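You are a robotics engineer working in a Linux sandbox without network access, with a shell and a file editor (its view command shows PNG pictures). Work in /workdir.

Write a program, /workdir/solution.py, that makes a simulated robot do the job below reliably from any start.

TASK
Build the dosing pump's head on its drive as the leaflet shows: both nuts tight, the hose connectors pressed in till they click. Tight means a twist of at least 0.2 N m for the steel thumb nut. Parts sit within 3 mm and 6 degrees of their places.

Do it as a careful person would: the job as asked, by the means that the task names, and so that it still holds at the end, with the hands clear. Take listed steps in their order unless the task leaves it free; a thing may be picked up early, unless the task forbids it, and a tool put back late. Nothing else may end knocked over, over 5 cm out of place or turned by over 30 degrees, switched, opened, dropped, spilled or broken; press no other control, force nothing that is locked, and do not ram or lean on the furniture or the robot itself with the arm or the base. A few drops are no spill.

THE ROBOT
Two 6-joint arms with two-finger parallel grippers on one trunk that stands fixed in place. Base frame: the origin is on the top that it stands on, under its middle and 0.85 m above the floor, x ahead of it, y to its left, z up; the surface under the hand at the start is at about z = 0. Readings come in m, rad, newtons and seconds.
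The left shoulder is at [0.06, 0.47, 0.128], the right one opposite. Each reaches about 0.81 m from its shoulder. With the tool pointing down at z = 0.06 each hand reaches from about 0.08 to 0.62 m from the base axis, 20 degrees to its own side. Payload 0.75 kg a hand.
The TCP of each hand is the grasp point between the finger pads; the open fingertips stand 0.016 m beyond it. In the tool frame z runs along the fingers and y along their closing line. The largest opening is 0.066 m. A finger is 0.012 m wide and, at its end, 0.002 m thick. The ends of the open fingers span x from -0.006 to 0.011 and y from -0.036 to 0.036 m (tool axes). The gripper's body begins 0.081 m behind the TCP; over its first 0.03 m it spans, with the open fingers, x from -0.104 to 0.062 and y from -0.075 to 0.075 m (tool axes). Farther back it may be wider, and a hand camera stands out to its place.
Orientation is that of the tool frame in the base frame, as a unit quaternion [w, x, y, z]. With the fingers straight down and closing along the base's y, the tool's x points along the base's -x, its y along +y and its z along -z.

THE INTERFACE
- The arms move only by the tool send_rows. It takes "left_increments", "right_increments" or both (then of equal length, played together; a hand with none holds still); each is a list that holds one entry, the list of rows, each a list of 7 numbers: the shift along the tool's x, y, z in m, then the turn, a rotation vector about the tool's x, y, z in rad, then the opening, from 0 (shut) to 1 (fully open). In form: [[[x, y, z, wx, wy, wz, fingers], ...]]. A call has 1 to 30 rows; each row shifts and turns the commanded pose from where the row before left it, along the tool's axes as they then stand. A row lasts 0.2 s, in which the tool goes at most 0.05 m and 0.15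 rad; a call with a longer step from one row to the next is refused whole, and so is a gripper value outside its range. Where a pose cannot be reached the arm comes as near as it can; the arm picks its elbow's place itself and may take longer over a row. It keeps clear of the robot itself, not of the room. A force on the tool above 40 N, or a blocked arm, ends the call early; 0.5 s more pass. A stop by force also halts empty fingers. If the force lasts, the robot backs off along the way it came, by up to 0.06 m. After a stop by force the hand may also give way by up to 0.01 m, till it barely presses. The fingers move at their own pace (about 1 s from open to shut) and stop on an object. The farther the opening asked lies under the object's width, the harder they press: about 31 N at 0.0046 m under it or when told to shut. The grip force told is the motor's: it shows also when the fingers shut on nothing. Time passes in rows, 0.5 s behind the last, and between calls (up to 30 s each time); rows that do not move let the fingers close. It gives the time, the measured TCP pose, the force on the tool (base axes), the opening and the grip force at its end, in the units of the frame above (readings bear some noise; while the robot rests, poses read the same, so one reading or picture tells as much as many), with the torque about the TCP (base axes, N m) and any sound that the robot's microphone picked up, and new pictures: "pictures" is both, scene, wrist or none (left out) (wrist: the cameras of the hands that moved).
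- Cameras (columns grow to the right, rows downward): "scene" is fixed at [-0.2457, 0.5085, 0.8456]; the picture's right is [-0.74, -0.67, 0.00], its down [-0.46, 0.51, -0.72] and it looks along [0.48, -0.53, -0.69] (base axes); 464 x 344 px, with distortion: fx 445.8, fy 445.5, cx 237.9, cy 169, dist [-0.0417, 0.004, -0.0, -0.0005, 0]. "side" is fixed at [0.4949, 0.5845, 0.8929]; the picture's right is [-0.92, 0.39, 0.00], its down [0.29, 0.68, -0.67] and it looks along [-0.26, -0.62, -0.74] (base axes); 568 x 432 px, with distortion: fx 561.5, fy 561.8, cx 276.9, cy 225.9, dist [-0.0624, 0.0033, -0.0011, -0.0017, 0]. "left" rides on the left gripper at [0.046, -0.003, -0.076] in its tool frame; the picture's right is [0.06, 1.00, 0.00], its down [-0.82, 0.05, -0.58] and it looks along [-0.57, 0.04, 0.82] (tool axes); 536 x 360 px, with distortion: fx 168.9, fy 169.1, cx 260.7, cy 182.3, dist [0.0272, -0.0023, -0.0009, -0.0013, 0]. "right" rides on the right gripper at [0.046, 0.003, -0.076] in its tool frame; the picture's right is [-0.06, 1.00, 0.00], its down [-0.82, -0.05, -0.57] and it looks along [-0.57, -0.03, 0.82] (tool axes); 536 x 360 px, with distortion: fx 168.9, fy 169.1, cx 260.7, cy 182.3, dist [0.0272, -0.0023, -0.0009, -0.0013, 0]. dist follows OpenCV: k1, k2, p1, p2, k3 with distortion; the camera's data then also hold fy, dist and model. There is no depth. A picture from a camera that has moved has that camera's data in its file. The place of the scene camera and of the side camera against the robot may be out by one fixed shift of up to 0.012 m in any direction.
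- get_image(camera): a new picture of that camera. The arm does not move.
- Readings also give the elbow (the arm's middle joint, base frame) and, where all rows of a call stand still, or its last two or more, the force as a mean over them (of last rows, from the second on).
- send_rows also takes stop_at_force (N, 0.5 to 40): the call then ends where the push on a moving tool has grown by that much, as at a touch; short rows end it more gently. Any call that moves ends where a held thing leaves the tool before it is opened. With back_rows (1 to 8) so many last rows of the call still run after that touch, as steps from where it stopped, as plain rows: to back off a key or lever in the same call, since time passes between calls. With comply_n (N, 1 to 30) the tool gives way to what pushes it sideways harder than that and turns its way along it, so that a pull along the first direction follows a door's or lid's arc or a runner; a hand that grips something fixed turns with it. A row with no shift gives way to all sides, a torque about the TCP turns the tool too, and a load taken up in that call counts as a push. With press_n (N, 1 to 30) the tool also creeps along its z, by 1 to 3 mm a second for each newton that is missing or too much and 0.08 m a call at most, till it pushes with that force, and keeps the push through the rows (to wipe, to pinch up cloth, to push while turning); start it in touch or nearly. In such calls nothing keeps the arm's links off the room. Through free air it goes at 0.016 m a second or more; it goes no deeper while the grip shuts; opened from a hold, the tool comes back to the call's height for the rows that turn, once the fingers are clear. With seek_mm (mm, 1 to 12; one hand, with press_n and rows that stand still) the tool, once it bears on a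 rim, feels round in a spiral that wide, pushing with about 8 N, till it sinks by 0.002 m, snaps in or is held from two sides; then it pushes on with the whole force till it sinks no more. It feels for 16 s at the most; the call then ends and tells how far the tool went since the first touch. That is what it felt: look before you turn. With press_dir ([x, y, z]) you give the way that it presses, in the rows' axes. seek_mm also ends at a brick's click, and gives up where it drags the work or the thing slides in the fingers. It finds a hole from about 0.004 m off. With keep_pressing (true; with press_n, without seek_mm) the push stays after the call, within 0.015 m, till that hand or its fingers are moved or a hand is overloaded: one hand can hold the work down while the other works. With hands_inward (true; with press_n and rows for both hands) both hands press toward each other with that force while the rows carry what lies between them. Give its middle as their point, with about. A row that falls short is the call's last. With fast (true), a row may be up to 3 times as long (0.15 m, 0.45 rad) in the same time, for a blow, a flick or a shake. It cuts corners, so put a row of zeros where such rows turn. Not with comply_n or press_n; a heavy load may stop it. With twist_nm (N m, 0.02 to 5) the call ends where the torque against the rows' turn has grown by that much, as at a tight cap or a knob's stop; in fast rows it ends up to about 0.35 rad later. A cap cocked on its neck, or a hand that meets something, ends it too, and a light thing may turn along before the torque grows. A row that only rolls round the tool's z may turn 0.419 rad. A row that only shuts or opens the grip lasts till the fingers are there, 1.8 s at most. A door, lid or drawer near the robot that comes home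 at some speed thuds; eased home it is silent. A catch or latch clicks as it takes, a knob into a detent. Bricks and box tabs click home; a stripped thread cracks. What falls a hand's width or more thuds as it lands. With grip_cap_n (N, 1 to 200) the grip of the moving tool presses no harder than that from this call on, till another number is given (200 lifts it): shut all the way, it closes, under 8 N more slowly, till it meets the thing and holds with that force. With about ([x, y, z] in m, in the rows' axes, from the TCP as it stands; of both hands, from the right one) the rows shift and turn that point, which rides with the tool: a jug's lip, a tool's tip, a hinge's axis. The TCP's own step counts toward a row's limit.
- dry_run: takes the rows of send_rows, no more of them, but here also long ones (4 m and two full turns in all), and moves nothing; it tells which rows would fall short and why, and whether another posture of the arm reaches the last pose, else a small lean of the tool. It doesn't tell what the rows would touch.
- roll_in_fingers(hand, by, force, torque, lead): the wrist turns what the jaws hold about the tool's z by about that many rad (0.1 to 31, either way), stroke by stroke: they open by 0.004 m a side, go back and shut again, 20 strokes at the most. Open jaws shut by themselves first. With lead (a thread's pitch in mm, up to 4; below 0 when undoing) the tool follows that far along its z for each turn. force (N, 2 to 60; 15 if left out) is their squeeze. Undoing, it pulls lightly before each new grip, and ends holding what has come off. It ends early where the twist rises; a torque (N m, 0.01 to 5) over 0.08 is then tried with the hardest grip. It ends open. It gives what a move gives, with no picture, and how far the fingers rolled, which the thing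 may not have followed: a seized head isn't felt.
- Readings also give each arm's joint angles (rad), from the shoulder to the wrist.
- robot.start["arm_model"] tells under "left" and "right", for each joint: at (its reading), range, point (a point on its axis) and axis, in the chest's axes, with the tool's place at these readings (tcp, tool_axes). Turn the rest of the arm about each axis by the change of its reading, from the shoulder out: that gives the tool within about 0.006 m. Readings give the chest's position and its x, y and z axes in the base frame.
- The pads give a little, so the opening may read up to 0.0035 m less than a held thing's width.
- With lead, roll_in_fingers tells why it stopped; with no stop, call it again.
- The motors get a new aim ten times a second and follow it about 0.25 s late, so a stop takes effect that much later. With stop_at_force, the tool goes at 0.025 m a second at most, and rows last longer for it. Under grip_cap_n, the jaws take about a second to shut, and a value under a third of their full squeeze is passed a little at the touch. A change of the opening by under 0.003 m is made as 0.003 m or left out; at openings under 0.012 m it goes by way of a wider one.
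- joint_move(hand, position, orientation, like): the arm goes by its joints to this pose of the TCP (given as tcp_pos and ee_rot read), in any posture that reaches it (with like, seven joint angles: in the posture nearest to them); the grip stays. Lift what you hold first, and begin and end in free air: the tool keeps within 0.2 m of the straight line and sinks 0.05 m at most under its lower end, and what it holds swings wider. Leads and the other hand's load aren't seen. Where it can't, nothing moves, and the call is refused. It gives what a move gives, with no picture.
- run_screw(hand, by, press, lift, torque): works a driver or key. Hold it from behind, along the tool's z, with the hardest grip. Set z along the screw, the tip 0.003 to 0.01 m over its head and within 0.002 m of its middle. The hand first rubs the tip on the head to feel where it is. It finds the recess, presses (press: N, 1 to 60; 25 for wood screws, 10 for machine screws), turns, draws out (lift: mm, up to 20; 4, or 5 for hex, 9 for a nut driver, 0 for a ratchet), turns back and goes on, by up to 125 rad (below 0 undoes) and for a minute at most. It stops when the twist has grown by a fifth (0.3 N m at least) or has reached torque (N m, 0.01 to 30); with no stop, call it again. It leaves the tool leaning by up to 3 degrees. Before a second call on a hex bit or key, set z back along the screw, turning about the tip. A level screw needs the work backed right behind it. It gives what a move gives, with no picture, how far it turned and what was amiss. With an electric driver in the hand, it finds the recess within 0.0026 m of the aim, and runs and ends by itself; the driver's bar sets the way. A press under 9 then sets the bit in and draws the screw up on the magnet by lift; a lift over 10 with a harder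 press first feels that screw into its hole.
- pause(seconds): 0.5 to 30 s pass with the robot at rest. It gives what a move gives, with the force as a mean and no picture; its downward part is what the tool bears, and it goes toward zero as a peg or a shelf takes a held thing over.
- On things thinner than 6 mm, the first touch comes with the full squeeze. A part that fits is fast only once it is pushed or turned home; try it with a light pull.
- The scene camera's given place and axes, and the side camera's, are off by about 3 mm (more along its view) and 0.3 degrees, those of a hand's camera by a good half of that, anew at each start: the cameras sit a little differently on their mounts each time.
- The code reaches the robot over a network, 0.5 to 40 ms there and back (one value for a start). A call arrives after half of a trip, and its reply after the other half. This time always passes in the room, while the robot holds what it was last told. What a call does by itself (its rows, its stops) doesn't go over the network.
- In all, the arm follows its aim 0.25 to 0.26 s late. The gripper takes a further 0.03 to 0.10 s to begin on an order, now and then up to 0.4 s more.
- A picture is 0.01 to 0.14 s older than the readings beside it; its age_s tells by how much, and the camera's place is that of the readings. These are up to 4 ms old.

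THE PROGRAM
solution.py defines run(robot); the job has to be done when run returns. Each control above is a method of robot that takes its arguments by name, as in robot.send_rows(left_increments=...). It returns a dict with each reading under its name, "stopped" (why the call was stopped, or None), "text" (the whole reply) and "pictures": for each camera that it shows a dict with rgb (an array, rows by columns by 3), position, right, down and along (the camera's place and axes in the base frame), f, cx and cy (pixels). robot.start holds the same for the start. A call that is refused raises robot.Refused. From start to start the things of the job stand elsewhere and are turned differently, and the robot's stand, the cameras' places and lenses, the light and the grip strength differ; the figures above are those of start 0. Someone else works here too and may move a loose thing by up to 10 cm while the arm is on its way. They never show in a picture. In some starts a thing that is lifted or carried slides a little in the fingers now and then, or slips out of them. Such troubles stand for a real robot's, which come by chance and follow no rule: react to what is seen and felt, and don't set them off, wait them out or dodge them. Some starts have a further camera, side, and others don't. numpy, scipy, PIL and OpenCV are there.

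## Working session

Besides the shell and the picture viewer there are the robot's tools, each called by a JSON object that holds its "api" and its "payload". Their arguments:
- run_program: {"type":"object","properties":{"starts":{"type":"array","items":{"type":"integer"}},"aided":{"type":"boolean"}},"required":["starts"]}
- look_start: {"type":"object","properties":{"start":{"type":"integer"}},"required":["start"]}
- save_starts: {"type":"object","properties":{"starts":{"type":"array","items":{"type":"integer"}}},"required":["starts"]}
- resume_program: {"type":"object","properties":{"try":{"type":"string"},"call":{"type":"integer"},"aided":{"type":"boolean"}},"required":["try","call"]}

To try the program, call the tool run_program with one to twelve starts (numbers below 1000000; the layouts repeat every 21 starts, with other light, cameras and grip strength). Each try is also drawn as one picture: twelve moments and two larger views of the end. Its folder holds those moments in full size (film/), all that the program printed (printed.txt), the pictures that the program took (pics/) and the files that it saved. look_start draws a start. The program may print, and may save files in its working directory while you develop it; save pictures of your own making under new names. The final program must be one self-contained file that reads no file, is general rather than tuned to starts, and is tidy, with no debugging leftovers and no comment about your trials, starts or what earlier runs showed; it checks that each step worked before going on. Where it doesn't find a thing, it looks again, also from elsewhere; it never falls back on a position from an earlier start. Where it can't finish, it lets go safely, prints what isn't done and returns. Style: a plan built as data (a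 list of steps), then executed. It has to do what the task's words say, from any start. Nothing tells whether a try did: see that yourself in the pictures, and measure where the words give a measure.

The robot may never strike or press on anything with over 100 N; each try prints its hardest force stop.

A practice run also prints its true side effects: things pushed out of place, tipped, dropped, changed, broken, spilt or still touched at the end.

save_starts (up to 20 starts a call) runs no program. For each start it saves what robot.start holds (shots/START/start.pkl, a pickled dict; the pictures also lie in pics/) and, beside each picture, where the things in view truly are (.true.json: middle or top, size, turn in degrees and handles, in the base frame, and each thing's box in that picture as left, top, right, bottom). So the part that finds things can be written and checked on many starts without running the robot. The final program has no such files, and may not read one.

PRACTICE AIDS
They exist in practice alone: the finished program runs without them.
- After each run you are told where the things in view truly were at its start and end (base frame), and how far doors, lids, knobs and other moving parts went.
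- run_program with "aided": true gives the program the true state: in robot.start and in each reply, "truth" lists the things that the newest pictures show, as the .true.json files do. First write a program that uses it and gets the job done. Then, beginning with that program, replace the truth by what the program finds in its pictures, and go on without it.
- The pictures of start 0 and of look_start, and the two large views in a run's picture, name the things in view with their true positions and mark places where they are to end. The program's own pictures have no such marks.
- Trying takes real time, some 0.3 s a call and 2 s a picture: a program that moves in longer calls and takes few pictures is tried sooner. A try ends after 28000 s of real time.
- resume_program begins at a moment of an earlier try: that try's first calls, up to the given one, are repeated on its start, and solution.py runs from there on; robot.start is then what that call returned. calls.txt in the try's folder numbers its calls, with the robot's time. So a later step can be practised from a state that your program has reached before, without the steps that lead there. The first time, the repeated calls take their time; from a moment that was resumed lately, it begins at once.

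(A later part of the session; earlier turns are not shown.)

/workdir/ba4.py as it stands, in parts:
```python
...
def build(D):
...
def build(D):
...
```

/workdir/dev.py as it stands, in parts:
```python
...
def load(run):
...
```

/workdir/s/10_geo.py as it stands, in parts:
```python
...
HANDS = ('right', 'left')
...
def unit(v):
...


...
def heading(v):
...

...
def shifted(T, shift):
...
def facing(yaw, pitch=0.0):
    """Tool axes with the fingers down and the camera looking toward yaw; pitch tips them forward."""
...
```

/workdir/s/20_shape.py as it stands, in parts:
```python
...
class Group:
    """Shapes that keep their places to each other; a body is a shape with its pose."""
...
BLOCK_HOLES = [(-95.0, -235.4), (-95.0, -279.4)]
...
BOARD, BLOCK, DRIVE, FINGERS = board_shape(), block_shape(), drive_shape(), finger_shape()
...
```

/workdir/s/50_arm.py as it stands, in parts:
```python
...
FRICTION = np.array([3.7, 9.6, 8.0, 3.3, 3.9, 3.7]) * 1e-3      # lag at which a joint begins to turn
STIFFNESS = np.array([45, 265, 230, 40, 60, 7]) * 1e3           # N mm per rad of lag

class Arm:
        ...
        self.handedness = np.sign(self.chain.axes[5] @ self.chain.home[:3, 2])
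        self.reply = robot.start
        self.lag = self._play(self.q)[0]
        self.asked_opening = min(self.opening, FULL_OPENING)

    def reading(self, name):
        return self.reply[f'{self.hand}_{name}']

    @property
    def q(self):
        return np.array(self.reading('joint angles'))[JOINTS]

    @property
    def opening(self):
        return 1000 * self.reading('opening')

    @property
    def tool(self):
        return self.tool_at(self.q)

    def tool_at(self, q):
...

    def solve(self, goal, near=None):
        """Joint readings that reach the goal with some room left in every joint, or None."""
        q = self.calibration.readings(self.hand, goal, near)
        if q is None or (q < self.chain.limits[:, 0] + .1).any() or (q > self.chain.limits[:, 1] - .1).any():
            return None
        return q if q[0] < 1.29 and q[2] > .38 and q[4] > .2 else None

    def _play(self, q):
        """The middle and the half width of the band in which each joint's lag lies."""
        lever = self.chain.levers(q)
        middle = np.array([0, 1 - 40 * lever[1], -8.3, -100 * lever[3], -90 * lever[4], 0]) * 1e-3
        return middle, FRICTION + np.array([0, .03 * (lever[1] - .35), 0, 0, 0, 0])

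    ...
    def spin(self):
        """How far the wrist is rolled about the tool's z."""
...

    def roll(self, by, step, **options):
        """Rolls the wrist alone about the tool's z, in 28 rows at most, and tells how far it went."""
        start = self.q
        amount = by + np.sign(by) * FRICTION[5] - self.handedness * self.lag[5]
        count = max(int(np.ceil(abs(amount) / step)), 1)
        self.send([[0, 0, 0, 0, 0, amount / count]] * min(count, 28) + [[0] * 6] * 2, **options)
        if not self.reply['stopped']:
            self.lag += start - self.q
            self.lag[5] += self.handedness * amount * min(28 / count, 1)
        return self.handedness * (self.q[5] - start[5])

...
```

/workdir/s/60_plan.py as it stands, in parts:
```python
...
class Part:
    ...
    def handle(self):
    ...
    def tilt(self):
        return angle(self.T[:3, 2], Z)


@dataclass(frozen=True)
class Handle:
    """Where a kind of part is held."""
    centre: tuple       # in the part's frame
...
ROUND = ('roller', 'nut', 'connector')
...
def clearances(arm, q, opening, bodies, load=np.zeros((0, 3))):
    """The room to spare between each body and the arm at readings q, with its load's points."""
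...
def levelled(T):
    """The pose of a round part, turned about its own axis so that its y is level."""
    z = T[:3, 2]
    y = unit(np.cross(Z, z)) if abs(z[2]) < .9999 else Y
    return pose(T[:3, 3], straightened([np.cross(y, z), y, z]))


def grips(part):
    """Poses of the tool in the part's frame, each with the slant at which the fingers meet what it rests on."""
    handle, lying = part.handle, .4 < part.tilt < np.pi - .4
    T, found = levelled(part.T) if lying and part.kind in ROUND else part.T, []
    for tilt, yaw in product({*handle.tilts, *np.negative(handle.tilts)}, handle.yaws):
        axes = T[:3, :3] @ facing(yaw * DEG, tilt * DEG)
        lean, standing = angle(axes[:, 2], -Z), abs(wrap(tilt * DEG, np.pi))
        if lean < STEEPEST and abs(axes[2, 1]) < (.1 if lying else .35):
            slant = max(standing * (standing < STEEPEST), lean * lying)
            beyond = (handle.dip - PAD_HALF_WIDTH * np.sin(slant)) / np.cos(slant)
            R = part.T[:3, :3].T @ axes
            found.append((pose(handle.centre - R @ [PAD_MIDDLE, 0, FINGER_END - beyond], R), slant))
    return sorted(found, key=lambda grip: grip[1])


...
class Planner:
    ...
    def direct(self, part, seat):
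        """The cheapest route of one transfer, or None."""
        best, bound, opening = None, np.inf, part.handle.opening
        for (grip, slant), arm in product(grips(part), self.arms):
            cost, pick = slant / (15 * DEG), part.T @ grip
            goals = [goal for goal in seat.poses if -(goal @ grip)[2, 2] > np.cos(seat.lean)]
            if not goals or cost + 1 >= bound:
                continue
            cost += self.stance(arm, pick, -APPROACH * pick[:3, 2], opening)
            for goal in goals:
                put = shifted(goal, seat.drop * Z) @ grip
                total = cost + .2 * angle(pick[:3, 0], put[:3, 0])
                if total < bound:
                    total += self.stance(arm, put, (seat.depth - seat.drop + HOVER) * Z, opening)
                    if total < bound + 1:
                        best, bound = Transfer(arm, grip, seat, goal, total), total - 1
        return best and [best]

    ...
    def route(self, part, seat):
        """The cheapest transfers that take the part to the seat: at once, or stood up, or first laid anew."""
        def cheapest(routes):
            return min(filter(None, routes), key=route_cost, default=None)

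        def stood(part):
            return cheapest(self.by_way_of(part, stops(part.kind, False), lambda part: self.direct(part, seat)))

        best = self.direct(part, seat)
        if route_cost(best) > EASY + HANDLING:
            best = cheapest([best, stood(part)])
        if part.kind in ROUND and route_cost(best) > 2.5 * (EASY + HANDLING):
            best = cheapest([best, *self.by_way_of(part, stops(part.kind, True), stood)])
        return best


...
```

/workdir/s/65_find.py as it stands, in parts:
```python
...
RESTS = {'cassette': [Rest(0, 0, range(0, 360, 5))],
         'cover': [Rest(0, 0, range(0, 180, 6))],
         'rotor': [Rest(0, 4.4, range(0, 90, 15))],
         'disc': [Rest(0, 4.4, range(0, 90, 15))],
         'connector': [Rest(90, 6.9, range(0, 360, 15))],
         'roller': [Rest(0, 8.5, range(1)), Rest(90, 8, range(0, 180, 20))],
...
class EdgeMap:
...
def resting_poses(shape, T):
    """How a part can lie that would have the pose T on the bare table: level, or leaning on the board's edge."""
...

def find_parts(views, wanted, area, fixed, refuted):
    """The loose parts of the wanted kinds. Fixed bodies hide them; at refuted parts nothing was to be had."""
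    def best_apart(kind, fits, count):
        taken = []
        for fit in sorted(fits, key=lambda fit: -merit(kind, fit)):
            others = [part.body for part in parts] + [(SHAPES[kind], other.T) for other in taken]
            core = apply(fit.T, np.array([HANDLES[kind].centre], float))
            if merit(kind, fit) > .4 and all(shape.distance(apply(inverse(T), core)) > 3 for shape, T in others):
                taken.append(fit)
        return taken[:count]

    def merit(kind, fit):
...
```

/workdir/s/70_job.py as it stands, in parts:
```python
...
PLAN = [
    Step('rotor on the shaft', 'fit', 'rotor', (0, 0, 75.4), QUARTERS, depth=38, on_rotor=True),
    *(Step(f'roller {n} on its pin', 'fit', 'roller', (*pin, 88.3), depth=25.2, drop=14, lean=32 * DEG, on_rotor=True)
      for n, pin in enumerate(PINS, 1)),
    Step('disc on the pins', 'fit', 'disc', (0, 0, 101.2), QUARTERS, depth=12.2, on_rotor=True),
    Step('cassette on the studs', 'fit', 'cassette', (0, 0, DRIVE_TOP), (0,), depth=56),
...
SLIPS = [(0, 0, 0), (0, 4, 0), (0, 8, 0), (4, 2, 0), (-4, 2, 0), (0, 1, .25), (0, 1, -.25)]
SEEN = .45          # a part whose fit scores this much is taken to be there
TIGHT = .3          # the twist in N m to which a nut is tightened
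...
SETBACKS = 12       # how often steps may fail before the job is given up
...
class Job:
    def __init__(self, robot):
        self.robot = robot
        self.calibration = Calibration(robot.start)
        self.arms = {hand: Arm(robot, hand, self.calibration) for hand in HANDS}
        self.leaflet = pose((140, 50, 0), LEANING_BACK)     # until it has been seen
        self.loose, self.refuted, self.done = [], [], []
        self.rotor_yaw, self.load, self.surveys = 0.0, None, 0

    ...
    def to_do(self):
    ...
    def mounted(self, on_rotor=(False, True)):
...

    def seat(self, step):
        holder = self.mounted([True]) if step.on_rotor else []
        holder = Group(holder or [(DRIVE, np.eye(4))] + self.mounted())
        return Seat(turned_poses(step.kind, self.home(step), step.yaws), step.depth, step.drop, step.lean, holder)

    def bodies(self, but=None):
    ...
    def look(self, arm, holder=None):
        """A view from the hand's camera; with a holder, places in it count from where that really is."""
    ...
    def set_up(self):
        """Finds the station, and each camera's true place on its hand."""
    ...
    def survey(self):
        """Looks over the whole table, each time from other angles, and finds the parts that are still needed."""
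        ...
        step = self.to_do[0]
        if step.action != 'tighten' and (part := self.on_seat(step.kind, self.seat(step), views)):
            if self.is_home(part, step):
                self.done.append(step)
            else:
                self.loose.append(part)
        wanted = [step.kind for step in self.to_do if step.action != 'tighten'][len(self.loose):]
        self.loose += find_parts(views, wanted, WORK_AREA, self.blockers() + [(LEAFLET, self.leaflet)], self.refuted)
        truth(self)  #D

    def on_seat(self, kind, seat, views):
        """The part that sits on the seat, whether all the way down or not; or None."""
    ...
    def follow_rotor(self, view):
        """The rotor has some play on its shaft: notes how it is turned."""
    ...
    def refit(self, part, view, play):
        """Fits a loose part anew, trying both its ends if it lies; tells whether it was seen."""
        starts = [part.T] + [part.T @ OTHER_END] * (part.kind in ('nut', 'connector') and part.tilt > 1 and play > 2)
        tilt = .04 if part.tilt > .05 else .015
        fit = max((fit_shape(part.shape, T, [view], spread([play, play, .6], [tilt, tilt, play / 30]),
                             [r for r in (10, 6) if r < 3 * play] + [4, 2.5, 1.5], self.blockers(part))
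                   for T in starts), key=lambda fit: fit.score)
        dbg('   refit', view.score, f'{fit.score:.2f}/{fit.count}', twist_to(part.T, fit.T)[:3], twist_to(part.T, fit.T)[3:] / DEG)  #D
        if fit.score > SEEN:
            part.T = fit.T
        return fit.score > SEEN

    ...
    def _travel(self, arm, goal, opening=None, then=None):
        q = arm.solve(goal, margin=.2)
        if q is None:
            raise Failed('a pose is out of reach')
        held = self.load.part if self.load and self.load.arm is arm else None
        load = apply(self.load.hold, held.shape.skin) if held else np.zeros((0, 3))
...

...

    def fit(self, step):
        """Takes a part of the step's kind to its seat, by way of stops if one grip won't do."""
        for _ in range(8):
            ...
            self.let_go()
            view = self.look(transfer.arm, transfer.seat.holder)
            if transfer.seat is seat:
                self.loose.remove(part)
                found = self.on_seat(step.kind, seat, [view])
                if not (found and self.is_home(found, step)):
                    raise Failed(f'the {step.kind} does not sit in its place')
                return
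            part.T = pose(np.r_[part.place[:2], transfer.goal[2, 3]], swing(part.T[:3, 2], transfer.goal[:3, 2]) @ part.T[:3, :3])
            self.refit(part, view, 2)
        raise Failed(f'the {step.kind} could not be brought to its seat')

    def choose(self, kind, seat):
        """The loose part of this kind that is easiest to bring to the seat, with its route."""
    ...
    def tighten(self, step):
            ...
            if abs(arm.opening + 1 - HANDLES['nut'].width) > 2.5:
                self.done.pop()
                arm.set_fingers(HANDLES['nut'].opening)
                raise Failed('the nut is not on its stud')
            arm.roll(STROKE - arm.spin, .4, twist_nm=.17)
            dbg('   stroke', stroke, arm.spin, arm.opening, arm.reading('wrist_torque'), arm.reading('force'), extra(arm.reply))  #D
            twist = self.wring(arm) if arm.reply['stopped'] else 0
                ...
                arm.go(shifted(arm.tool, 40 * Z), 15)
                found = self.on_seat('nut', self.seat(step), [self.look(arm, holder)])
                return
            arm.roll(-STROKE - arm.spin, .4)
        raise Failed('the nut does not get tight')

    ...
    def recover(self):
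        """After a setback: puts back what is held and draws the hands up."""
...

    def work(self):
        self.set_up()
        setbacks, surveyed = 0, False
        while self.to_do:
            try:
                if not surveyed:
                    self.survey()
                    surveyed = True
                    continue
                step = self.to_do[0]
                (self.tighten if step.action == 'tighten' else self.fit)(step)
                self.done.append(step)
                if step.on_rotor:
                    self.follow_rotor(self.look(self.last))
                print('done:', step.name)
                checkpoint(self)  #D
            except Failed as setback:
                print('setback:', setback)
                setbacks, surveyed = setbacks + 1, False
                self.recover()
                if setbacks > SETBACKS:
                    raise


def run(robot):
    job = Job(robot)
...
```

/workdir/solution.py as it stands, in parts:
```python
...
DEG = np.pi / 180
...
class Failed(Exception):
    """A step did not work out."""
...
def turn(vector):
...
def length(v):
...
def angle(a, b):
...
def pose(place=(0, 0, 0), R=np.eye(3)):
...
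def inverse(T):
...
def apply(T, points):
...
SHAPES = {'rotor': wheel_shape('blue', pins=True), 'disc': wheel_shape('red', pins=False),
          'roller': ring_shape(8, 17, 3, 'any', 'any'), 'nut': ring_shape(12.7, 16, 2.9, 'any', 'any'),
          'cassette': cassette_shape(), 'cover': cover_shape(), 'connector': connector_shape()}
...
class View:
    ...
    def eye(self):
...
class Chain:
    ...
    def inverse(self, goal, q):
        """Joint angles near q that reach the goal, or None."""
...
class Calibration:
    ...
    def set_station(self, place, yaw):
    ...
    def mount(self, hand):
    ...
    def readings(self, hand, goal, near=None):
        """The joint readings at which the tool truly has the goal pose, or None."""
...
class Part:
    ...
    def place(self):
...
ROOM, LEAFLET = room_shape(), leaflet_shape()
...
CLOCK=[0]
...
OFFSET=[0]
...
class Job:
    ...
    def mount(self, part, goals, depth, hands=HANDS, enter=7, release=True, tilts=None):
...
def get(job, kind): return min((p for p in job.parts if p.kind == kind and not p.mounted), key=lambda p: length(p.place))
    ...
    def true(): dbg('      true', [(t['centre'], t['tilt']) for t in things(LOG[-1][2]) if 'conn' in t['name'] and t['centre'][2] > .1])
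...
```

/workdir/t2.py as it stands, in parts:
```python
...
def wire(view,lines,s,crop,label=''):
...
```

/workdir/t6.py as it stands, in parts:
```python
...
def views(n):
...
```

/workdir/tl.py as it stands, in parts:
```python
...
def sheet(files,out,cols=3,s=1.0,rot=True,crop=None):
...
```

```bash
cd /workdir; cat > ed.py <<'E'
class Ed:
    def __init__(s,f): s.f='/workdir/s/'+f if '/' not in f else f; s.t=open(s.f).read()
    def rep(s,a,b):
        assert s.t.count(a)==1,(s.t.count(a),a); s.t=s.t.replace(a,b); open(s.f,'w').write(s.t); return s
    def between(s,a,b,new):
        i=s.t.index(a); j=s.t.index(b,i+1) if b else len(s.t); s.t=s.t[:i]+new+s.t[j:]; open(s.f,'w').write(s.t); return s
E
python3 - <<'E'
from ed import Ed
e=Ed('50_arm.py')
e.between("    def solve(","    def _play(",'''    def solve(self, goal, near=None, margin=.1):
        """Joint readings that reach the goal with some margin left in every joint, or None."""
        q = self.calibration.readings(self.hand, goal, near)
        if q is None or (q < self.chain.limits[:, 0] + margin).any() or (q > self.chain.limits[:, 1] - margin).any():
            return None
        return q if q[0] < WAIST_LIMIT - .4 * margin and q[2] > .28 + margin and q[4] > .1 + margin else None

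''')
e.rep("STIFFNESS = np","WAIST_LIMIT = 1.33                     # turned farther inward, the arm would meet the robot's body\nSTIFFNESS = np")
e.rep('''    def roll(self''','''    def rolled(self, goal, spin):
        """The goal pose, turned about the tool's z until the wrist has this spin."""
        q = self.calibration.readings(self.hand, goal)
        if q is None:
            raise Failed('a pose is out of reach')
        return self.tool_at(np.r_[q[:5], self.handedness * spin])

    def roll(self''')
e=Ed('65_find.py')
e.rep("area, fixed, refuted):","area, fixed, refuted, least=.4):").rep("merit(kind, fit) > .4 and","merit(kind, fit) > least and")
e=Ed('70_job.py')
e.rep("margin=.2)","margin=.03)")
e.rep("self.rotor_yaw, self.load, self.surveys = 0.0, None, 0","self.rotor_yaw, self.load = 0.0, None\n        self.surveys, self.surveyed, self.unchecked = 0, False, []")
e.rep('''        holder = self.mounted([True]) if step.on_rotor else []
        holder = Group(holder or [(DRIVE, np.eye(4))] + self.mounted())
''','''        holder = Group(self.mounted([True])) if step.on_rotor and self.done else self.head
''')
e.rep('''    def seat(self, step):''','''    @property
    def head(self):
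        return Group([(DRIVE, np.eye(4))] + self.mounted([False]))

    def seat(self, step):''')
e.rep('''        starts = [part.T] + [part.T @ OTHER_END] * (part.kind in ('nut', 'connector') and part.tilt > 1 and play > 2)
''','''        starts = [part.T] + [part.T @ other for other in LOOKALIKES.get(part.kind, ()) if play > 2]
''')
e.rep("trying both its ends if it lies;","given play mm of doubt about its place;")
e.rep("SEEN = .45 ","""# Turns of a part after which it looks much the same from afar.
LOOKALIKES = {'nut': [OTHER_END], 'connector': [OTHER_END],
              **dict.fromkeys(('rotor', 'disc'), [pose(R=turn(yaw * DEG * Z)) for yaw in (-22, 22, 45)])}
SEEN = .45 """)
e.rep("def fit(self, step):","def mount(self, step):")
e.rep('''            view = self.look(transfer.arm, transfer.seat.holder)
            if transfer.seat is seat:
''','''            view = self.look(transfer.arm, self.head if transfer.seat is seat else transfer.seat.holder)
            if transfer.seat is seat:
''')
e.rep('''                    raise Failed(f'the {step.kind} does not sit in its place')
                return
''','''                    raise Failed(f'the {step.kind} does not sit in its place')
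                self.done.append(step)
                if step.on_rotor:
                    self.follow_rotor(view)
                return
''')
e.rep('''                found = self.on_seat('nut', self.seat(step), [self.look(arm, holder)])
                return
''','''                self.done.pop()
                found = self.on_seat('nut', self.seat(step), [self.look(arm, holder)])
                self.done += [PLAN[PLAN.index(step) - 1], step]
                return
''')
e.between("    def work(self):","def run(",'''    def work(self):
        self.set_up()
        setbacks = 0
        while self.to_do:
            step = self.to_do[0]
            try:
                if self.surveyed:
                    (self.tighten if step.action == 'tighten' else self.mount)(step)
                    print('done:', step.name)
                else:
                    self.survey()
                checkpoint(self)  #D
            except Failed as setback:
                print('setback:', setback)
                setbacks, self.surveyed = setbacks + 1, False
                self.recover()
                if setbacks > SETBACKS:
                    raise


''')
e.rep("        truth(self)  #D\n","        self.surveyed = True\n        truth(self)  #D\n")
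E
cat > x/harness.py <<'E'


# ---- development harness
import pickle, time, os, sys, traceback, builtins
np.set_printoptions(precision=1, suppress=True, linewidth=200)
LOG=[]; CLOCK=[0]; OFFSET=[0]; RESUME=None; STOP=None; TRUE={}
def dbg(*a):
    with open('dbg.txt','a') as f: builtins.print('[%d %.0f]'%(len(LOG),CLOCK[0]),*[round(x,2) if isinstance(x,float) else x for x in a],file=f)
def print(*a):
    dbg('**',*a)
    if a[0]!='done:': builtins.print('%.0f'%CLOCK[0],*a,flush=True)
def note(r):
    t=r.get('truth')
    if t: TRUE['last']=t['things'] if isinstance(t,dict) else t; TRUE.setdefault('all',[]).extend(TRUE['last'])
class Logged:
    def __init__(s,robot): s._r=robot; s.start=robot.start; s.Refused=robot.Refused; note(robot.start)
    def __getattr__(s,name):
        def call(**k):
            t=time.time(); r=getattr(s._r,name)(**k); CLOCK[0]=r.get('clock',CLOCK[0]); note(r)
            c=dict(r); c['pictures']={n:{**p,'rgb':cv2.imencode('.png',p['rgb'])[1]} for n,p in r.get('pictures',{}).items()}
            LOG.append((name,k,c,time.time()-t))
            if 'heard' in r.get('text','') or r.get('stopped'): dbg('   !!',extra(r)[:150])
            return r
        return call
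def extra(r): return ' | '.join(l for l in r['text'].split('\n') if l and not l.startswith(('left_','right_','chest','clock','right joints','left joints','pictures','truth')))
KIND={'pump rotor': 'rotor', 'rotor disc': 'disc', 'pump roller': 'roller', 'steel thumb nut': 'nut', 'tube cassette': 'cassette', 'pump cover': 'cover', 'hose connector': 'connector'}
MIDDLE={'rotor':(0,0,12.4),'cassette':(-8,0,29.5),'cover':(0,0,12.8)}
def true_frame():
    d=[t for t in TRUE['all'] if t['name']=='pump drive'][-1]; yaw=(d['yaw']+90)*DEG
    return inverse(pose(np.r_[d['centre'][:2],0]*1000+5*turn(yaw*Z)[:,0],turn(yaw*Z)))
def true_of(job,part,T):
    c=[t for t in TRUE.get('last',[]) if KIND.get(t['name'])==part.kind]
    if not c: return ''
    p=apply(T,np.array(MIDDLE.get(part.kind,(0,0,0)),float)); t=min(c,key=lambda t:length(apply(true_frame(),np.array(t['centre'])*1000)-p))
    return 'TRUE-est %s tilt %d/%.0f'%((apply(true_frame(),np.array(t['centre'])*1000)-p).round(1),t['tilt'],angle(T[:3,2],Z)/DEG)
def truth(job):
    if 'all' not in TRUE: return
    seen={(t['name'],tuple(t['centre'])):t for t in TRUE['all'][-250:] if t['name'] in KIND}
    for t in seen.values():
        p=apply(true_frame(),np.array(t['centre'])*1000)
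        m=[q for q in job.loose if q.kind==KIND[t['name']] and length((q.place-p)[:2])<16]
        if p[2]<70 and not m: dbg('MISSED',t['name'],p,t['tilt'])
        elif m and abs(m[0].tilt/DEG-t['tilt'])>10: dbg('TILT',t['name'],p,t['tilt'],m[0].tilt/DEG)
NAMES=('Arm','Part','Calibration','Chain','Transfer','Step','Load')
def save_state(job,name):
    robots=[(a,a.robot,a.reply) for a in job.arms.values()]
    for a,_,r in robots: a.robot=None; a.reply={k:v for k,v in r.items() if k!='pictures'}
    d={k:v for k,v in job.__dict__.items() if k not in('robot','views')}; d['done']=[s.name for s in job.done]; d['call']=len(LOG)+OFFSET[0]
    class P(pickle.Pickler):
        def persistent_id(s,o):
            if isinstance(o,type) and o.__name__ in NAMES: return o.__name__
    with open(f'state_{name}.pkl','wb') as f: P(f).dump(d)
    for a,rb,r in robots: a.robot=rb; a.reply=r
    dbg('== state',name,'call',d['call'],'cpu',round(time.process_time()))
def load_state(job,path):
    class U(pickle.Unpickler):
        def persistent_load(s,p): return globals()[p]
    job.__dict__.update(U(open(path,'rb')).load()); OFFSET[0]=job.call
    job.done=[s for s in PLAN if s.name in job.done]
    for a in job.arms.values(): a.robot=job.robot; a.reply={**a.reply,**job.robot.start}
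def dump(r): pickle.dump((r.start,LOG),open('log.pkl','wb'))
def checkpoint(job):
    save_state(job,len(job.done)); dump(job.robot)
    if STOP is not None and len(job.done)>=STOP: raise KeyboardInterrupt
_run=run
def run(robot):
    r=Logged(robot); t=time.time()
    if RESUME:
        def init(s,robot): s.robot=robot; load_state(s,RESUME)
        Job.__init__=init; Job.set_up=lambda s:None
    try: _run(r)
    except KeyboardInterrupt: pass
    except Exception: dbg(traceback.format_exc()); traceback.print_exc(file=sys.stdout)
    finally:
        dump(r); builtins.print('sim',round(CLOCK[0]),'real',round(time.time()-t),'in calls',round(sum(l[3] for l in LOG)),'pictures',sum(l[0]=='get_image' for l in LOG),'cpu',round(time.process_time()))
E
cat > build.py <<'E'
"""python3 build.py final | dev [NAME=value ...]"""
import glob,sys
src=''.join(open(f).read() for f in sorted(glob.glob('/workdir/s/[0-9]*.py')))
if sys.argv[1]=='final': src=''.join(l for l in src.splitlines(True) if not l.rstrip().endswith('#D'))
else: src+=open('/workdir/x/harness.py').read()+''.join(a+'\n' for a in sys.argv[2:])
compile(src,'solution.py','exec'); open('/workdir/solution.py','w').write(src); print(len(src.splitlines()),'lines')
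E
cat > t10.py <<'E'
"""offline planner check on the true layouts"""
from dev import *
KIND={'pump rotor': 'rotor', 'rotor disc': 'disc', 'pump roller': 'roller', 'steel thumb nut': 'nut', 'tube cassette': 'cassette', 'pump cover': 'cover', 'hose connector': 'connector'}
def layout(n):
    T={}
    for f in glob.glob(f'shots/{n}/pics/*.true.json'):
        d=json.load(open(f))
        for t in (d['things'] if isinstance(d,dict) else d): T[t['name'],tuple(t['centre'])]=t
    return list(T.values())
def make(n):
    class R: start=pickle.load(open(f'shots/{n}/start.pkl','rb'))
    job=Job(R); L=layout(n); d=[t for t in L if t['name']=='pump drive'][0]; yaw=(d['yaw']+90)*DEG
    job.calibration.set_station(np.array(d['centre'])*1000+5*turn(yaw*Z)[:,0],yaw); B=job.calibration.base
    job.leaflet=pose((165 if n else 135,50,0),LEANING_BACK)
    for t in L:
        kind=KIND.get(t['name'])
        if not kind: continue
        c=np.array(t['centre'])*1000; foot=t['foot_top_z'][0]*1000; yaw=t['yaw']*DEG; R_=turn(yaw*Z)
        if kind in('rotor','disc'): c[2]=foot+4.4
        if kind in('cassette','cover'): c[2]=foot; R_=turn((yaw+np.pi/2)*Z)
        if kind=='cassette': c+=8*R_[:,0]
        if kind in('nut','roller','connector') and t['tilt']>10: R_=R_@turn(t['tilt']*DEG*X)
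        T=B@pose(c,R_)
        if kind in('rotor','disc','cover') and t['tilt']>3: T=resting_poses(SHAPES[kind],pose((*T[:2,3],RESTS[kind][0].height),T[:3,:3]))[-1]
        job.loose.append(Part(kind,T))
    return job
if __name__=='__main__':
  for n in map(int,sys.argv[1:]):
    job=make(n); s='%d:'%n
    for step in PLAN:
        if step.action!='tighten':
            t=time.process_time()
            try:
                part,route=job.choose(step.kind,job.seat(step)); job.loose.remove(part)
                s+=' %s[%s]'%(step.kind[:3],','.join('%s%.0f/%d'%(t.arm.hand[0],t.cost,round(angle((t.goal@t.grip)[:3,2],-Z)/DEG)) for t in route))
            except Failed as e: s+=' %s:FAIL%s'%(step.kind[:3],[(p.place.round().tolist(),round(p.tilt/DEG)) for p in job.loose if p.kind==step.kind])
            t=time.process_time()-t
            if t>4: s+='(%.0fs)'%t
        job.done.append(step)
    print(s,flush=True)
E
export OMP_NUM_THREADS=1; time (python3 t10.py 0 1 2 3 4 5 6 7 8 9 10 > /tmp/a.txt 2>&1 & python3 t10.py 11 12 13 14 15 16 17 18 19 20 > /tmp/b.txt 2>&1; wait); cat /tmp/a.txt /tmp/b.txt
```

```text
0: rot[r4/0] rol[r5/0] rol[r3/0](5s) rol[r5/15](6s) rol[r8/0](5s) dis[r2/0] cas[r5/35] cov[l4/22] nut[r3/0] nut[r2/0] con[r8/48,r4/0](5s) con:FAIL[([-54.0, -111.0, 15.0], 91)]
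1: rot[r4/0] rol[r4/15] rol[r4/15] rol[r3/0] rol[r3/0] dis[r3/0] cas[l5/35] cov[r3/12] nut[r5/15] nut[r2/0] con:FAIL[([60.0, -332.0, 7.0], 91), ([-58.0, -357.0, 7.0], 91)](6s) con:FAIL[([60.0, -332.0, 7.0], 91), ([-58.0, -357.0, 7.0], 91)](6s)
2: rot[r4/0] rol[r3/0] rol[r4/0] rol[r3/0] rol[r3/0] dis[r3/0] cas[l7/35] cov[r3/12] nut[r3/0] nut[r4/15] con:FAIL[([-55.0, -292.0, 15.0], 91), ([-110.0, -75.0, 15.0], 91)](6s) con:FAIL[([-55.0, -292.0, 15.0], 91), ([-110.0, -75.0, 15.0], 91)](6s)
3: rot[r5/0] rol[r3/0] rol[l5/15] rol[r3/0] rol[r4/15] dis[r2/0] cas[l6/35] cov[r4/22] nut[r2/0] nut[r7/45,r2/0] con:FAIL[([-61.0, 107.0, 15.0], 91), ([-99.0, -137.0, 15.0], 91)](6s) con:FAIL[([-61.0, 107.0, 15.0], 91), ([-99.0, -137.0, 15.0], 91)](6s)
4: rot[r4/0] rol[r3/0] rol[r4/0] rol[r4/15] rol[r3/0] dis[r2/0] cas[l6/35] cov[r4/22] nut[r3/0] nut:FAIL[([-153.0, 59.0, 11.0], 42)] con[r10/48,r4/0](4s) con:FAIL[([-56.0, -276.0, 15.0], 91)]
5: rot[r4/0] rol[r3/0](5s) rol[r3/0](5s) rol[r7/30](7s) rol:FAIL[([115.0, -129.0, 7.0], 90)] dis[r2/0] cas[r5/35] cov[l4/22] nut[r2/0] nut[r4/15] con:FAIL[([-213.0, -195.0, 7.0], 91), ([-182.0, -197.0, 7.0], 91)](6s) con:FAIL[([-213.0, -195.0, 7.0], 91), ([-182.0, -197.0, 7.0], 91)](6s)
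6: rot[r4/0] rol[r6/15] rol[l5/30] rol[r3/0] rol[r3/0] dis[r2/0] cas[l6/35] cov[r4/22] nut[r2/0] nut[r5/30,r2/0] con:FAIL[([-112.0, -72.0, 15.0], 91), ([-93.0, -328.0, 7.0], 91)](6s) con:FAIL[([-112.0, -72.0, 15.0], 91), ([-93.0, -328.0, 7.0], 91)](6s)
7: rot[r4/0] rol[r3/0] rol[l5/15] rol[r3/0] rol[r3/0] dis[r2/0] cas[l1/0,r6/12] cov[l5/22] nut[r2/0] nut[r8/15] con[r9/45,r4/0](4s) con:FAIL[([-128.0, 22.0, 15.0], 91)]
8: rot[r4/0] rol[r5/15] rol[r3/0] rol[r4/0] rol[r4/15] dis[r2/0] cas[l7/35] cov[r3/12] nut[r3/0] nut[r6/42,r2/0] con:FAIL[([-140.0, -94.0, 15.0], 91), ([-132.0, -26.0, 15.0], 91)](6s) con:FAIL[([-140.0, -94.0, 15.0], 91), ([-132.0, -26.0, 15.0], 91)](6s)
9: rot[r4/0] rol[r4/0] rol[r3/0] rol[r3/0] rol[r3/0] dis[r2/0] cas[l6/35] cov[r2/0] nut[r3/0] nut:FAIL[([-107.0, 12.0, 16.0], 0)](8s) con:FAIL[([-96.0, 58.0, 15.0], 91), ([-142.0, -122.0, 15.0], 91)](7s) con:FAIL[([-96.0, 58.0, 15.0], 91), ([-142.0, -122.0, 15.0], 91)](6s)
10: rot[r4/0] rol[r3/0] rol[r4/15] rol[r3/0] rol[r3/0] dis[r2/0] cas[r5/28] cov[r3/12] nut[r3/0] nut[r4/15] con:FAIL[([-92.0, -378.0, 7.0], 91), ([-166.0, -233.0, 7.0], 91)](6s) con:FAIL[([-92.0, -378.0, 7.0], 91), ([-166.0, -233.0, 7.0], 91)](6s)
11: rot[r4/0] rol[r3/0] rol[r5/15] rol[r3/0] rol[r4/0] dis[r2/0] cas[l5/35] cov[r4/22] nut[r4/15] nut[r2/0] con:FAIL[([-62.0, -363.0, 7.0], 91), ([-131.0, -226.0, 15.0], 91)](6s) con:FAIL[([-62.0, -363.0, 7.0], 91), ([-131.0, -226.0, 15.0], 91)](6s)
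12: rot[r4/0] rol[r4/15] rol[r3/0] rol[r4/15] rol[r3/0] dis[r2/0] cas[l5/28] cov[l4/22] nut[r5/15] nut[r3/0] con:FAIL[([-123.0, -326.0, 8.0], 103), ([-101.0, -179.0, 15.0], 91)](6s) con:FAIL[([-123.0, -326.0, 8.0], 103), ([-101.0, -179.0, 15.0], 91)](6s)
13: rot[r4/0] rol[r3/0] rol[r5/15] rol[r3/0] rol[r4/15] dis[r2/0] cas[l6/35] cov[r3/12] nut[r2/0] nut[r2/0] con[r7/48,r4/0](5s) con:FAIL[([-160.0, -81.0, 7.0], 91)]
14: rot[r4/0] rol[r6/0](9s) rol[l5/15] rol[r3/0] rol:FAIL[([117.0, -129.0, 7.0], 90)] dis[r2/0] cas[l6/35] cov[r3/22] nut[r3/0] nut[r7/45,r2/0] con:FAIL[([-104.0, -352.0, 7.0], 91), ([-128.0, -221.0, 15.0], 91)](6s) con:FAIL[([-104.0, -352.0, 7.0], 91), ([-128.0, -221.0, 15.0], 91)](6s)
15: rot[r4/0] rol[r3/0] rol[r3/0] rol[r3/0] rol[r3/0] dis[r2/0] cas[l6/35] cov[r4/22] nut[r3/0] nut[r2/0] con:FAIL[([82.0, -327.0, 7.0], 91), ([-127.0, -184.0, 15.0], 91)](6s) con:FAIL[([82.0, -327.0, 7.0], 91), ([-127.0, -184.0, 15.0], 91)](6s)
16: rot[r4/0] rol[r4/15] rol[r3/0] rol[r5/15] rol[r3/0] dis[r3/0] cas[l1/0,l6/35] cov[r3/0] nut[r2/0] nut[r2/0] con[r8/48,r4/0](4s) con:FAIL[([-139.0, -38.0, 15.0], 91)]
17: rot[r4/0] rol[r3/0] rol[l4/15] rol[r3/0] rol[r3/0] dis[r3/0] cas[l5/35] cov[r4/22] nut[r3/0] nut[r3/0] con:FAIL[([-65.0, -159.0, 15.0], 91), ([-105.0, -78.0, 15.0], 91)](6s) con:FAIL[([-65.0, -159.0, 15.0], 91), ([-105.0, -78.0, 15.0], 91)](6s)
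18: rot[r4/0] rol[r5/15] rol[r4/0] rol[r3/0] rol[r3/0] dis[r2/0] cas[l6/35] cov[r2/0] nut[r4/15] nut:FAIL[([-159.0, -80.0, 13.0], 90)] con[r7/45,r4/0](4s) con:FAIL[([-117.0, -162.0, 15.0], 91)]
19: rot[r4/0] rol[r4/15] rol[r3/0] rol[r5/15] rol[r3/0] dis[r2/0] cas[l6/35] cov[l5/30] nut[r2/0] nut[r4/15] con:FAIL[([-134.0, -60.0, 15.0], 91), ([-52.0, -254.0, 15.0], 91)](6s) con:FAIL[([-134.0, -60.0, 15.0], 91), ([-52.0, -254.0, 15.0], 91)](6s)
20: rot[r4/0] rol[r3/0] rol[r5/15] rol[r3/0] rol[r3/0] dis[r2/0] cas[l6/35] cov[r4/22] nut[r2/0] nut[r2/0] con[r8/48,r4/0](4s) con:FAIL[([-133.0, 31.0, 15.0], 91)]
real	4m2.893s
user	7m4.796s
sys	0m0.155s
```

```bash
cd /workdir; cat > t11.py <<'E'
from t10 import *
NAME={id(v):k for k,v in {**SHAPES,'room':ROOM,'table':TABLE,'leaf':LEAFLET,'board':BOARD,'block':BLOCK,'drive':DRIVE}.items()}
def why(job,arm,tool,away,opening,bodies):
    out=[]
    for T in (tool,shifted(tool,away)):
        q=arm.calibration.readings(arm.hand,T)
        if q is None: return 'noIK'
        if arm.solve(T) is None: return 'lim%s'%q.round(2).tolist()
        c=clearances(arm,q,opening,bodies)
        if c.min()<0: return '%s%.1f'%(NAME[id(bodies[c.argmin()][0])],c.min())
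        out.append(c.min())
    return 'OK %.1f'%out[0]
def picks(job,part,hands=('right',)):
    B=job.bodies(part)
    for grip,slant in grips(part):
        T=part.T@grip; print('  tilt %4.0f slant %2.0f'%(angle(grip[:3,2],-Z)/DEG,slant/DEG),'wrist dir %4.0f'%(heading(-T[:3,2])/DEG),'cam',T[2,0].round(1),[why(job,job.arms[h],T,-32*T[:3,2],part.handle.opening,B) for h in hands])
if __name__=='__main__':
    job=make(1); job.loose=[p for p in job.loose if p.kind=='connector']; job.done=PLAN[:-2]
    part=job.loose[0]; print(part.place,heading(part.T[:3,2])/DEG); picks(job,part)
    arm=job.arms['right']
    for pitch in (-48,-45,-42,42,45,48):
        for z,place in ((15,(-10,-190)),(29,BLOCK_HOLES[0])):
            print(pitch,place,[why(job,arm,pose((*place,z),facing(y*DEG,pitch*DEG))@pose((0,0,-16)),30*Z,23,job.bodies())[:9] for y in range(0,360,30)])
E
python3 t11.py
```

```text
[  59.62 -331.95    7.  ] 119.0
  tilt   90 slant  1 wrist dir  119 cam -0.0 ['OK 1.2']
  tilt   90 slant  1 wrist dir  119 cam 0.0 ['OK 1.2']
  tilt  105 slant 14 wrist dir  -61 cam 0.2 ['room-7.1']
  tilt  105 slant 14 wrist dir  -61 cam -0.2 ['OK 1.2']
  tilt   75 slant 16 wrist dir  119 cam -0.3 ['OK 1.2']
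  tilt   75 slant 16 wrist dir  119 cam 0.3 ['OK 1.2']
  tilt  120 slant 29 wrist dir  -61 cam 0.5 ['room-33.2']
  tilt  120 slant 29 wrist dir  -61 cam -0.5 ['room-1.4']
  tilt   60 slant 31 wrist dir  119 cam 0.5 ['OK 1.1']
  tilt   60 slant 31 wrist dir  119 cam -0.5 ['OK 0.9']
  tilt  135 slant 45 wrist dir  -61 cam -0.7 ['room-45.5']
  tilt  135 slant 45 wrist dir  -61 cam 0.7 ['room-49.5']
  tilt   45 slant 46 wrist dir  119 cam -0.7 ['board-2.3']
  tilt   45 slant 46 wrist dir  119 cam 0.7 ['board-2.0']
  tilt  138 slant 47 wrist dir  -61 cam -0.7 ['room-52.7']
  tilt  138 slant 47 wrist dir  -61 cam 0.7 ['room-54.0']
  tilt  132 slant 48 wrist dir  -61 cam -0.7 ['room-38.0']
  tilt  132 slant 48 wrist dir  -61 cam 0.7 ['room-47.4']
  tilt   48 slant 48 wrist dir  119 cam -0.7 ['board-1.3']
  tilt   48 slant 48 wrist dir  119 cam 0.7 ['board-1.0']
  tilt   42 slant 49 wrist dir  119 cam 0.8 ['board-9.6']
  tilt   42 slant 49 wrist dir  119 cam -0.8 ['board-2.9']
-48 (-10, -190) ['OK 1.1', 'drive-3.2', 'drive-25.', 'drive-39.', 'drive-16.', 'drive-3.2', 'OK 1.1', 'OK 1.0', 'OK 1.1', 'OK 1.1', 'connector', 'OK 1.1']
-48 (-95.0, -235.4) ['OK 3.4', 'OK 3.4', 'drive-14.', 'drive-6.5', 'lim[1.33,', 'lim[1.51,', 'lim[1.62,', 'lim[1.46,', 'lim[0.47,', 'OK 3.4', 'OK 3.4', 'OK 3.4']
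-45 (-10, -190) ['OK 1.3', 'OK 1.3', 'drive-24.', 'drive-38.', 'drive-17.', 'OK 1.3', 'OK 1.3', 'OK 1.3', 'OK 1.3', 'OK 1.2', 'OK 1.3', 'OK 1.3']
-45 (-95.0, -235.4) ['OK 3.6', 'OK 3.6', 'drive-7.6', 'drive-6.5', 'lim[1.31,', 'lim[1.48,', 'lim[1.58,', 'lim[1.4, ', 'lim[0.52,', 'OK 3.5', 'OK 3.6', 'OK 3.6']
-42 (-10, -190) ['OK 1.4', 'OK 1.4', 'drive-23.', 'drive-35.', 'drive-17.', 'OK 1.4', 'OK 1.4', 'OK 1.4', 'OK 1.4', 'OK 1.4', 'OK 1.4', 'OK 1.4']
-42 (-95.0, -235.4) ['OK 3.7', 'OK 3.7', 'drive-6.1', 'drive-6.5', 'lim[1.3, ', 'lim[1.45,', 'lim[1.53,', 'lim[1.34,', 'room-30.1', 'OK 3.7', 'OK 3.7', 'OK 3.7']
42 (-10, -190) ['OK 0.0', 'OK 0.0', 'OK 0.0', 'OK 0.0', 'OK 0.0', 'OK 0.0', 'OK 0.0', 'lim[0.65,', 'lim[0.82,', 'drive-13.', 'drive-3.4', 'OK 0.0']
42 (-95.0, -235.4) ['lim[1.53,', 'lim[1.34,', 'room-22.0', 'OK 2.3', 'OK 2.3', 'OK 2.3', 'OK 2.3', 'lim[0.7, ', 'lim[0.91,', 'OK 2.3', 'lim[1.3, ', 'lim[1.45,']
45 (-10, -190) ['board-0.2', 'board-0.2', 'board-0.2', 'board-0.2', 'board-0.2', 'board-0.2', 'board-0.2', 'lim[0.65,', 'lim[0.82,', 'drive-15.', 'cassette-', 'board-0.2']
45 (-95.0, -235.4) ['lim[1.57,', 'lim[1.4, ', 'lim[0.52,', 'OK 2.1', 'OK 2.1', 'OK 2.1', 'OK 2.1', 'lim[0.7, ', 'lim[0.91,', 'OK 2.1', 'lim[1.31,', 'lim[1.48,']
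48 (-10, -190) ['board-0.3', 'board-0.3', 'board-0.3', 'board-0.3', 'board-0.3', 'board-0.3', 'board-0.3', 'lim[0.65,', 'lim[0.82,', 'drive-17.', 'cassette-', 'drive-3.2']
48 (-95.0, -235.4) ['lim[1.62,', 'lim[1.46,', 'lim[0.47,', 'OK 1.9', 'OK 2.0', 'OK 2.0', 'OK 2.0', 'lim[0.7, ', 'lim[0.91,', 'OK 2.0', 'lim[1.33,', 'lim[1.51,']
```

```bash
cd /workdir; python3 - <<'E'
from ed import Ed
e=Ed('60_plan.py')
e.rep('''    handle, lying = part.handle, .4 < part.tilt < np.pi - .4
    T, found = levelled(part.T) if lying and part.kind in ROUND else part.T, []
    for tilt, yaw in product({*handle.tilts, *np.negative(handle.tilts)}, handle.yaws):
        axes = T[:3, :3] @ facing(yaw * DEG, tilt * DEG)
''','''    handle, lying, found = part.handle, part.lying, []
    for tilt, yaw in product({*handle.tilts, *np.negative(handle.tilts)}, (0, 180) if lying else handle.yaws):
        R = facing(yaw * DEG, tilt * DEG)
        axes = part.T[:3, :3] @ R
''')
e.rep("            R = part.T[:3, :3].T @ axes\n","")
e.rep("abs(axes[2, 1]) < (.1 if lying else .35)","abs(axes[2, 1]) < .35")
e.rep('''        return angle(self.T[:3, 2], Z)
''','''        return angle(self.T[:3, 2], Z)

    @property
    def lying(self):
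        return self.kind in ROUND and .4 < self.tilt < np.pi - .4
''')
e.rep("        best = self.direct(part, seat)\n","        if part.lying:\n            part.T = levelled(part.T)\n        best = self.direct(part, seat)\n")
e.rep("if -(goal @ grip)[2, 2] > np.cos(seat.lean)]","if (up := goal[2] @ grip)[2] < -np.cos(seat.lean) and abs(up[1]) < .1]")
e.rep("unit(np.cross(Z, z)) if abs(z[2]) < .9999 else Y","unit(np.cross(Z, z))")
E
cat > t12.py <<'E'
from t11 import *
for n,kind,sel,done in ((9,'nut',lambda p:p.place[1]>0,10),(4,'nut',lambda p:p.tilt>.3,10),(18,'nut',lambda p:p.tilt>.3,10),(5,'roller',lambda p:p.tilt>.3,4)):
    job=make(n); job.done=PLAN[:done]; part=[p for p in job.loose if p.kind==kind and sel(p)][0]
    job.loose=[p for p in job.loose if p is part or p.kind in [s.kind for s in PLAN[done+2:] if s.kind!=kind]]
    if part.lying: part.T=levelled(part.T)
    print(n,part.place,heading(part.T[:3,2])/DEG,[(p.kind,p.place.round()) for p in job.loose])
    B=job.bodies(part); res={}
    for grip,slant in grips(part):
        T=part.T@grip
        for h in HANDS:
            w=why(job,job.arms[h],T,-32*T[:3,2],part.handle.opening,B)
            if not w.startswith(('lim','noIK')): res.setdefault((h,round(angle(grip[:3,2],-Z)/DEG)),[]).append('%d:%s'%(heading(-T[:3,2])/DEG,w))
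    for k,v in res.items(): print('  ',k,v[:14])
E
python3 t12.py
```

```text
9 [-107.   12.   16.] 0.0 [('connector', array([-96.,  58.,  15.])), ('nut', array([-107.,   12.,   16.])), ('connector', array([-142., -122.,   15.]))]
   ('right', 0) ['-180:cover-11.0', '-180:drive-5.7', '-180:drive-10.0', '-180:drive-14.0', '-180:drive-14.0', '-180:drive-14.0', '-180:drive-13.3', '-180:drive-14.0', '-180:drive-14.0', '-180:drive-14.0', '-180:drive-13.9', '-180:cassette-8.1', '-180:drive-4.8', '-180:cassette-9.3']
   ('left', 0) ['-180:cover-11.0', '-180:drive-5.7', '-180:drive-10.0', '-180:drive-14.0', '-180:drive-14.0', '-180:drive-14.0', '-180:drive-13.3', '-180:drive-14.0', '-180:drive-13.9', '-180:cassette-8.1', '-180:drive-4.8', '-180:cassette-9.3', '-180:cassette-14.8', '-180:drive-14.0']
   ('right', 15) ['-153:drive-4.7', '-138:drive-7.0', '-123:drive-8.1', '-108:cassette-10.8', '-93:drive-13.8', '-78:drive-18.4', '-63:drive-20.4', '-48:drive-20.4', '-32:drive-20.4', '-18:cassette-16.5', '-3:cassette-16.2', '12:cassette-14.2', '27:drive-20.2', '41:drive-20.4']
   ('left', 15) ['-3:cassette-16.2', '12:cassette-14.2', '27:drive-20.2', '41:drive-20.4', '56:drive-20.4', '72:drive-20.4', '87:cassette-14.6', '101:drive-10.5', '-3:cassette-14.4', '11:cassette-16.6', '26:drive-18.9', '41:drive-20.1', '56:drive-20.1', '72:drive-20.1']
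   ('right', 30) ['-123:cassette-7.5', '-108:cassette-11.7', '-93:cassette-18.7', '-78:drive-24.6', '-63:drive-26.9', '-48:drive-29.6', '-33:drive-28.9', '-18:drive-24.6', '-3:drive-22.4', '12:drive-24.6', '27:drive-27.3', '41:drive-29.6', '87:drive-18.6', '-3:drive-20.9']
   ('left', 30) ['12:drive-24.6', '27:drive-27.3', '41:drive-29.6', '56:drive-28.6', '72:drive-24.6', '87:drive-18.6', '101:drive-10.5', '11:drive-23.7', '26:drive-26.2', '41:drive-28.9', '57:drive-27.9', '72:drive-23.7', '87:drive-18.6']
   ('right', 42) ['-3:drive-32.5', '12:drive-32.6', '26:drive-33.9', '41:drive-33.9', '56:drive-33.9', '72:drive-28.7', '87:drive-18.7', '-93:cassette-17.7', '-78:drive-30.2', '-63:drive-33.9', '-48:drive-33.9', '-33:drive-33.9', '-18:drive-33.9', '-93:drive-17.4']
   ('left', 42) ['26:drive-33.9', '41:drive-33.9', '56:drive-33.9', '72:drive-28.7', '87:drive-18.7', '27:drive-35.0', '41:drive-35.0', '56:drive-35.0', '72:drive-28.8', '87:drive-18.8']
   ('right', 45) ['-123:drive-3.8', '-93:cassette-18.1', '-78:drive-32.3', '-63:drive-36.5', '-48:drive-37.8', '-32:drive-37.8', '-18:drive-37.8', '-3:drive-35.9', '12:drive-35.9', '27:drive-37.8', '41:drive-37.8', '87:drive-18.6', '-3:drive-35.0', '11:drive-35.2']
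   ('left', 45) ['27:drive-37.8', '41:drive-37.8', '56:drive-37.8', '72:drive-29.2', '87:drive-18.6', '27:drive-36.6', '41:drive-36.6', '57:drive-36.6', '72:drive-28.8', '87:drive-18.6']
   ('right', 48) ['-3:drive-36.2', '11:drive-36.5', '26:drive-36.5', '41:drive-36.5', '-123:drive-3.1', '-93:drive-17.4', '-78:drive-32.2', '-63:drive-36.5', '-48:drive-36.5', '-33:drive-36.5', '-18:drive-36.5', '-123:drive-2.7', '-93:drive-17.6', '-78:drive-32.5']
   ('left', 48) ['26:drive-36.6', '41:drive-36.5', '57:drive-36.5', '72:drive-29.2', '87:drive-18.6', '27:drive-38.0', '41:drive-38.0', '56:drive-38.0', '72:drive-29.6', '87:drive-18.9']
4 [-153.   59.   11.] 35.99999999999997 [('connector', array([ -56., -276.,   15.])), ('nut', array([-153.,   59.,   11.])), ('connector', array([ -59., -232.,   15.]))]
   ('right', 15) ['35:cassette-13.1', '35:cassette-11.6']
   ('left', 15) ['35:cassette-13.1', '35:cassette-11.7']
   ('right', 30) ['35:board-2.1', '35:board-2.1']
   ('left', 30) ['35:board-2.1', '35:board-2.1']
   ('right', 0) ['35:cassette-18.3', '35:cassette-17.9']
   ('left', 0) ['35:cassette-18.3', '35:cassette-17.9']
18 [-159.  -80.   13.] -1.2722218725854067e-14 [('nut', array([-159.,  -80.,   13.])), ('connector', array([-117., -162.,   15.])), ('connector', array([ -76., -166.,   15.]))]
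   ('right', 90) ['63:OK 3.8', '0:OK 3.9']
   ('right', 75) ['0:cassette-0.0', '0:cassette-9.0']
   ('right', 60) ['0:drive-17.0', '0:drive-12.8']
   ('right', 45) ['0:drive-21.3', '0:cassette-19.0']
   ('right', 42) ['0:drive-21.3', '0:cassette-17.8']
   ('right', 48) ['0:cassette-18.2', '0:drive-21.3']
5 [ 115.27 -128.92    7.  ] -13.99999999999999 [('roller', array([ 115., -129.,    7.])), ('cassette', array([ 64., 202.,   8.])), ('cover', array([-133.,  235.,    8.])), ('nut', array([-133., -116.,   16.])), ('connector', array([-213., -195.,    7.])), ('nut', array([  27., -390.,    8.])), ('connector', array([-182., -197.,    7.]))]
   ('right', 90) ['53:board-2.2', '0:leaf-2.6']
   ('right', 105) ['165:board-2.1', '166:board-2.2']
   ('right', 75) ['-13:board-0.8', '-13:leaf-29.8']
   ('right', 120) ['166:drive-9.1', '166:drive-7.5']
   ('right', 60) ['-13:leaf-32.3', '-13:leaf-24.6']
   ('right', 135) ['166:drive-14.7', '166:drive-16.9']
   ('right', 45) ['-13:leaf-42.8', '-13:leaf-43.1']
   ('right', 132) ['166:drive-12.4', '166:drive-16.7']
   ('right', 138) ['166:drive-19.1', '166:drive-20.6']
   ('right', 42) ['-13:leaf-40.9', '-13:leaf-41.2']
   ('right', 48) ['-13:leaf-45.1', '-13:leaf-44.7']
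```

```bash
cd /workdir; cat > t8.py <<'E'
from t7 import *
from t2 import wire
ims=[]
for n in (9,18):
    V=views(n)
    for i in (3,7,8):
        v=V[i]; lines=[(np.linspace((-75,-74,z),(-75,74,z),30),(0,0,255)) for z in (8,69)]
        ims.append(wire(v,lines,4,((-80,0,40),640,420),'%d eye %s'%(n,v.eye.round())))
sheet(ims,'v/a.png',3,1,rot=False)
E
python3 t8.py
```

```text
(no output)
```

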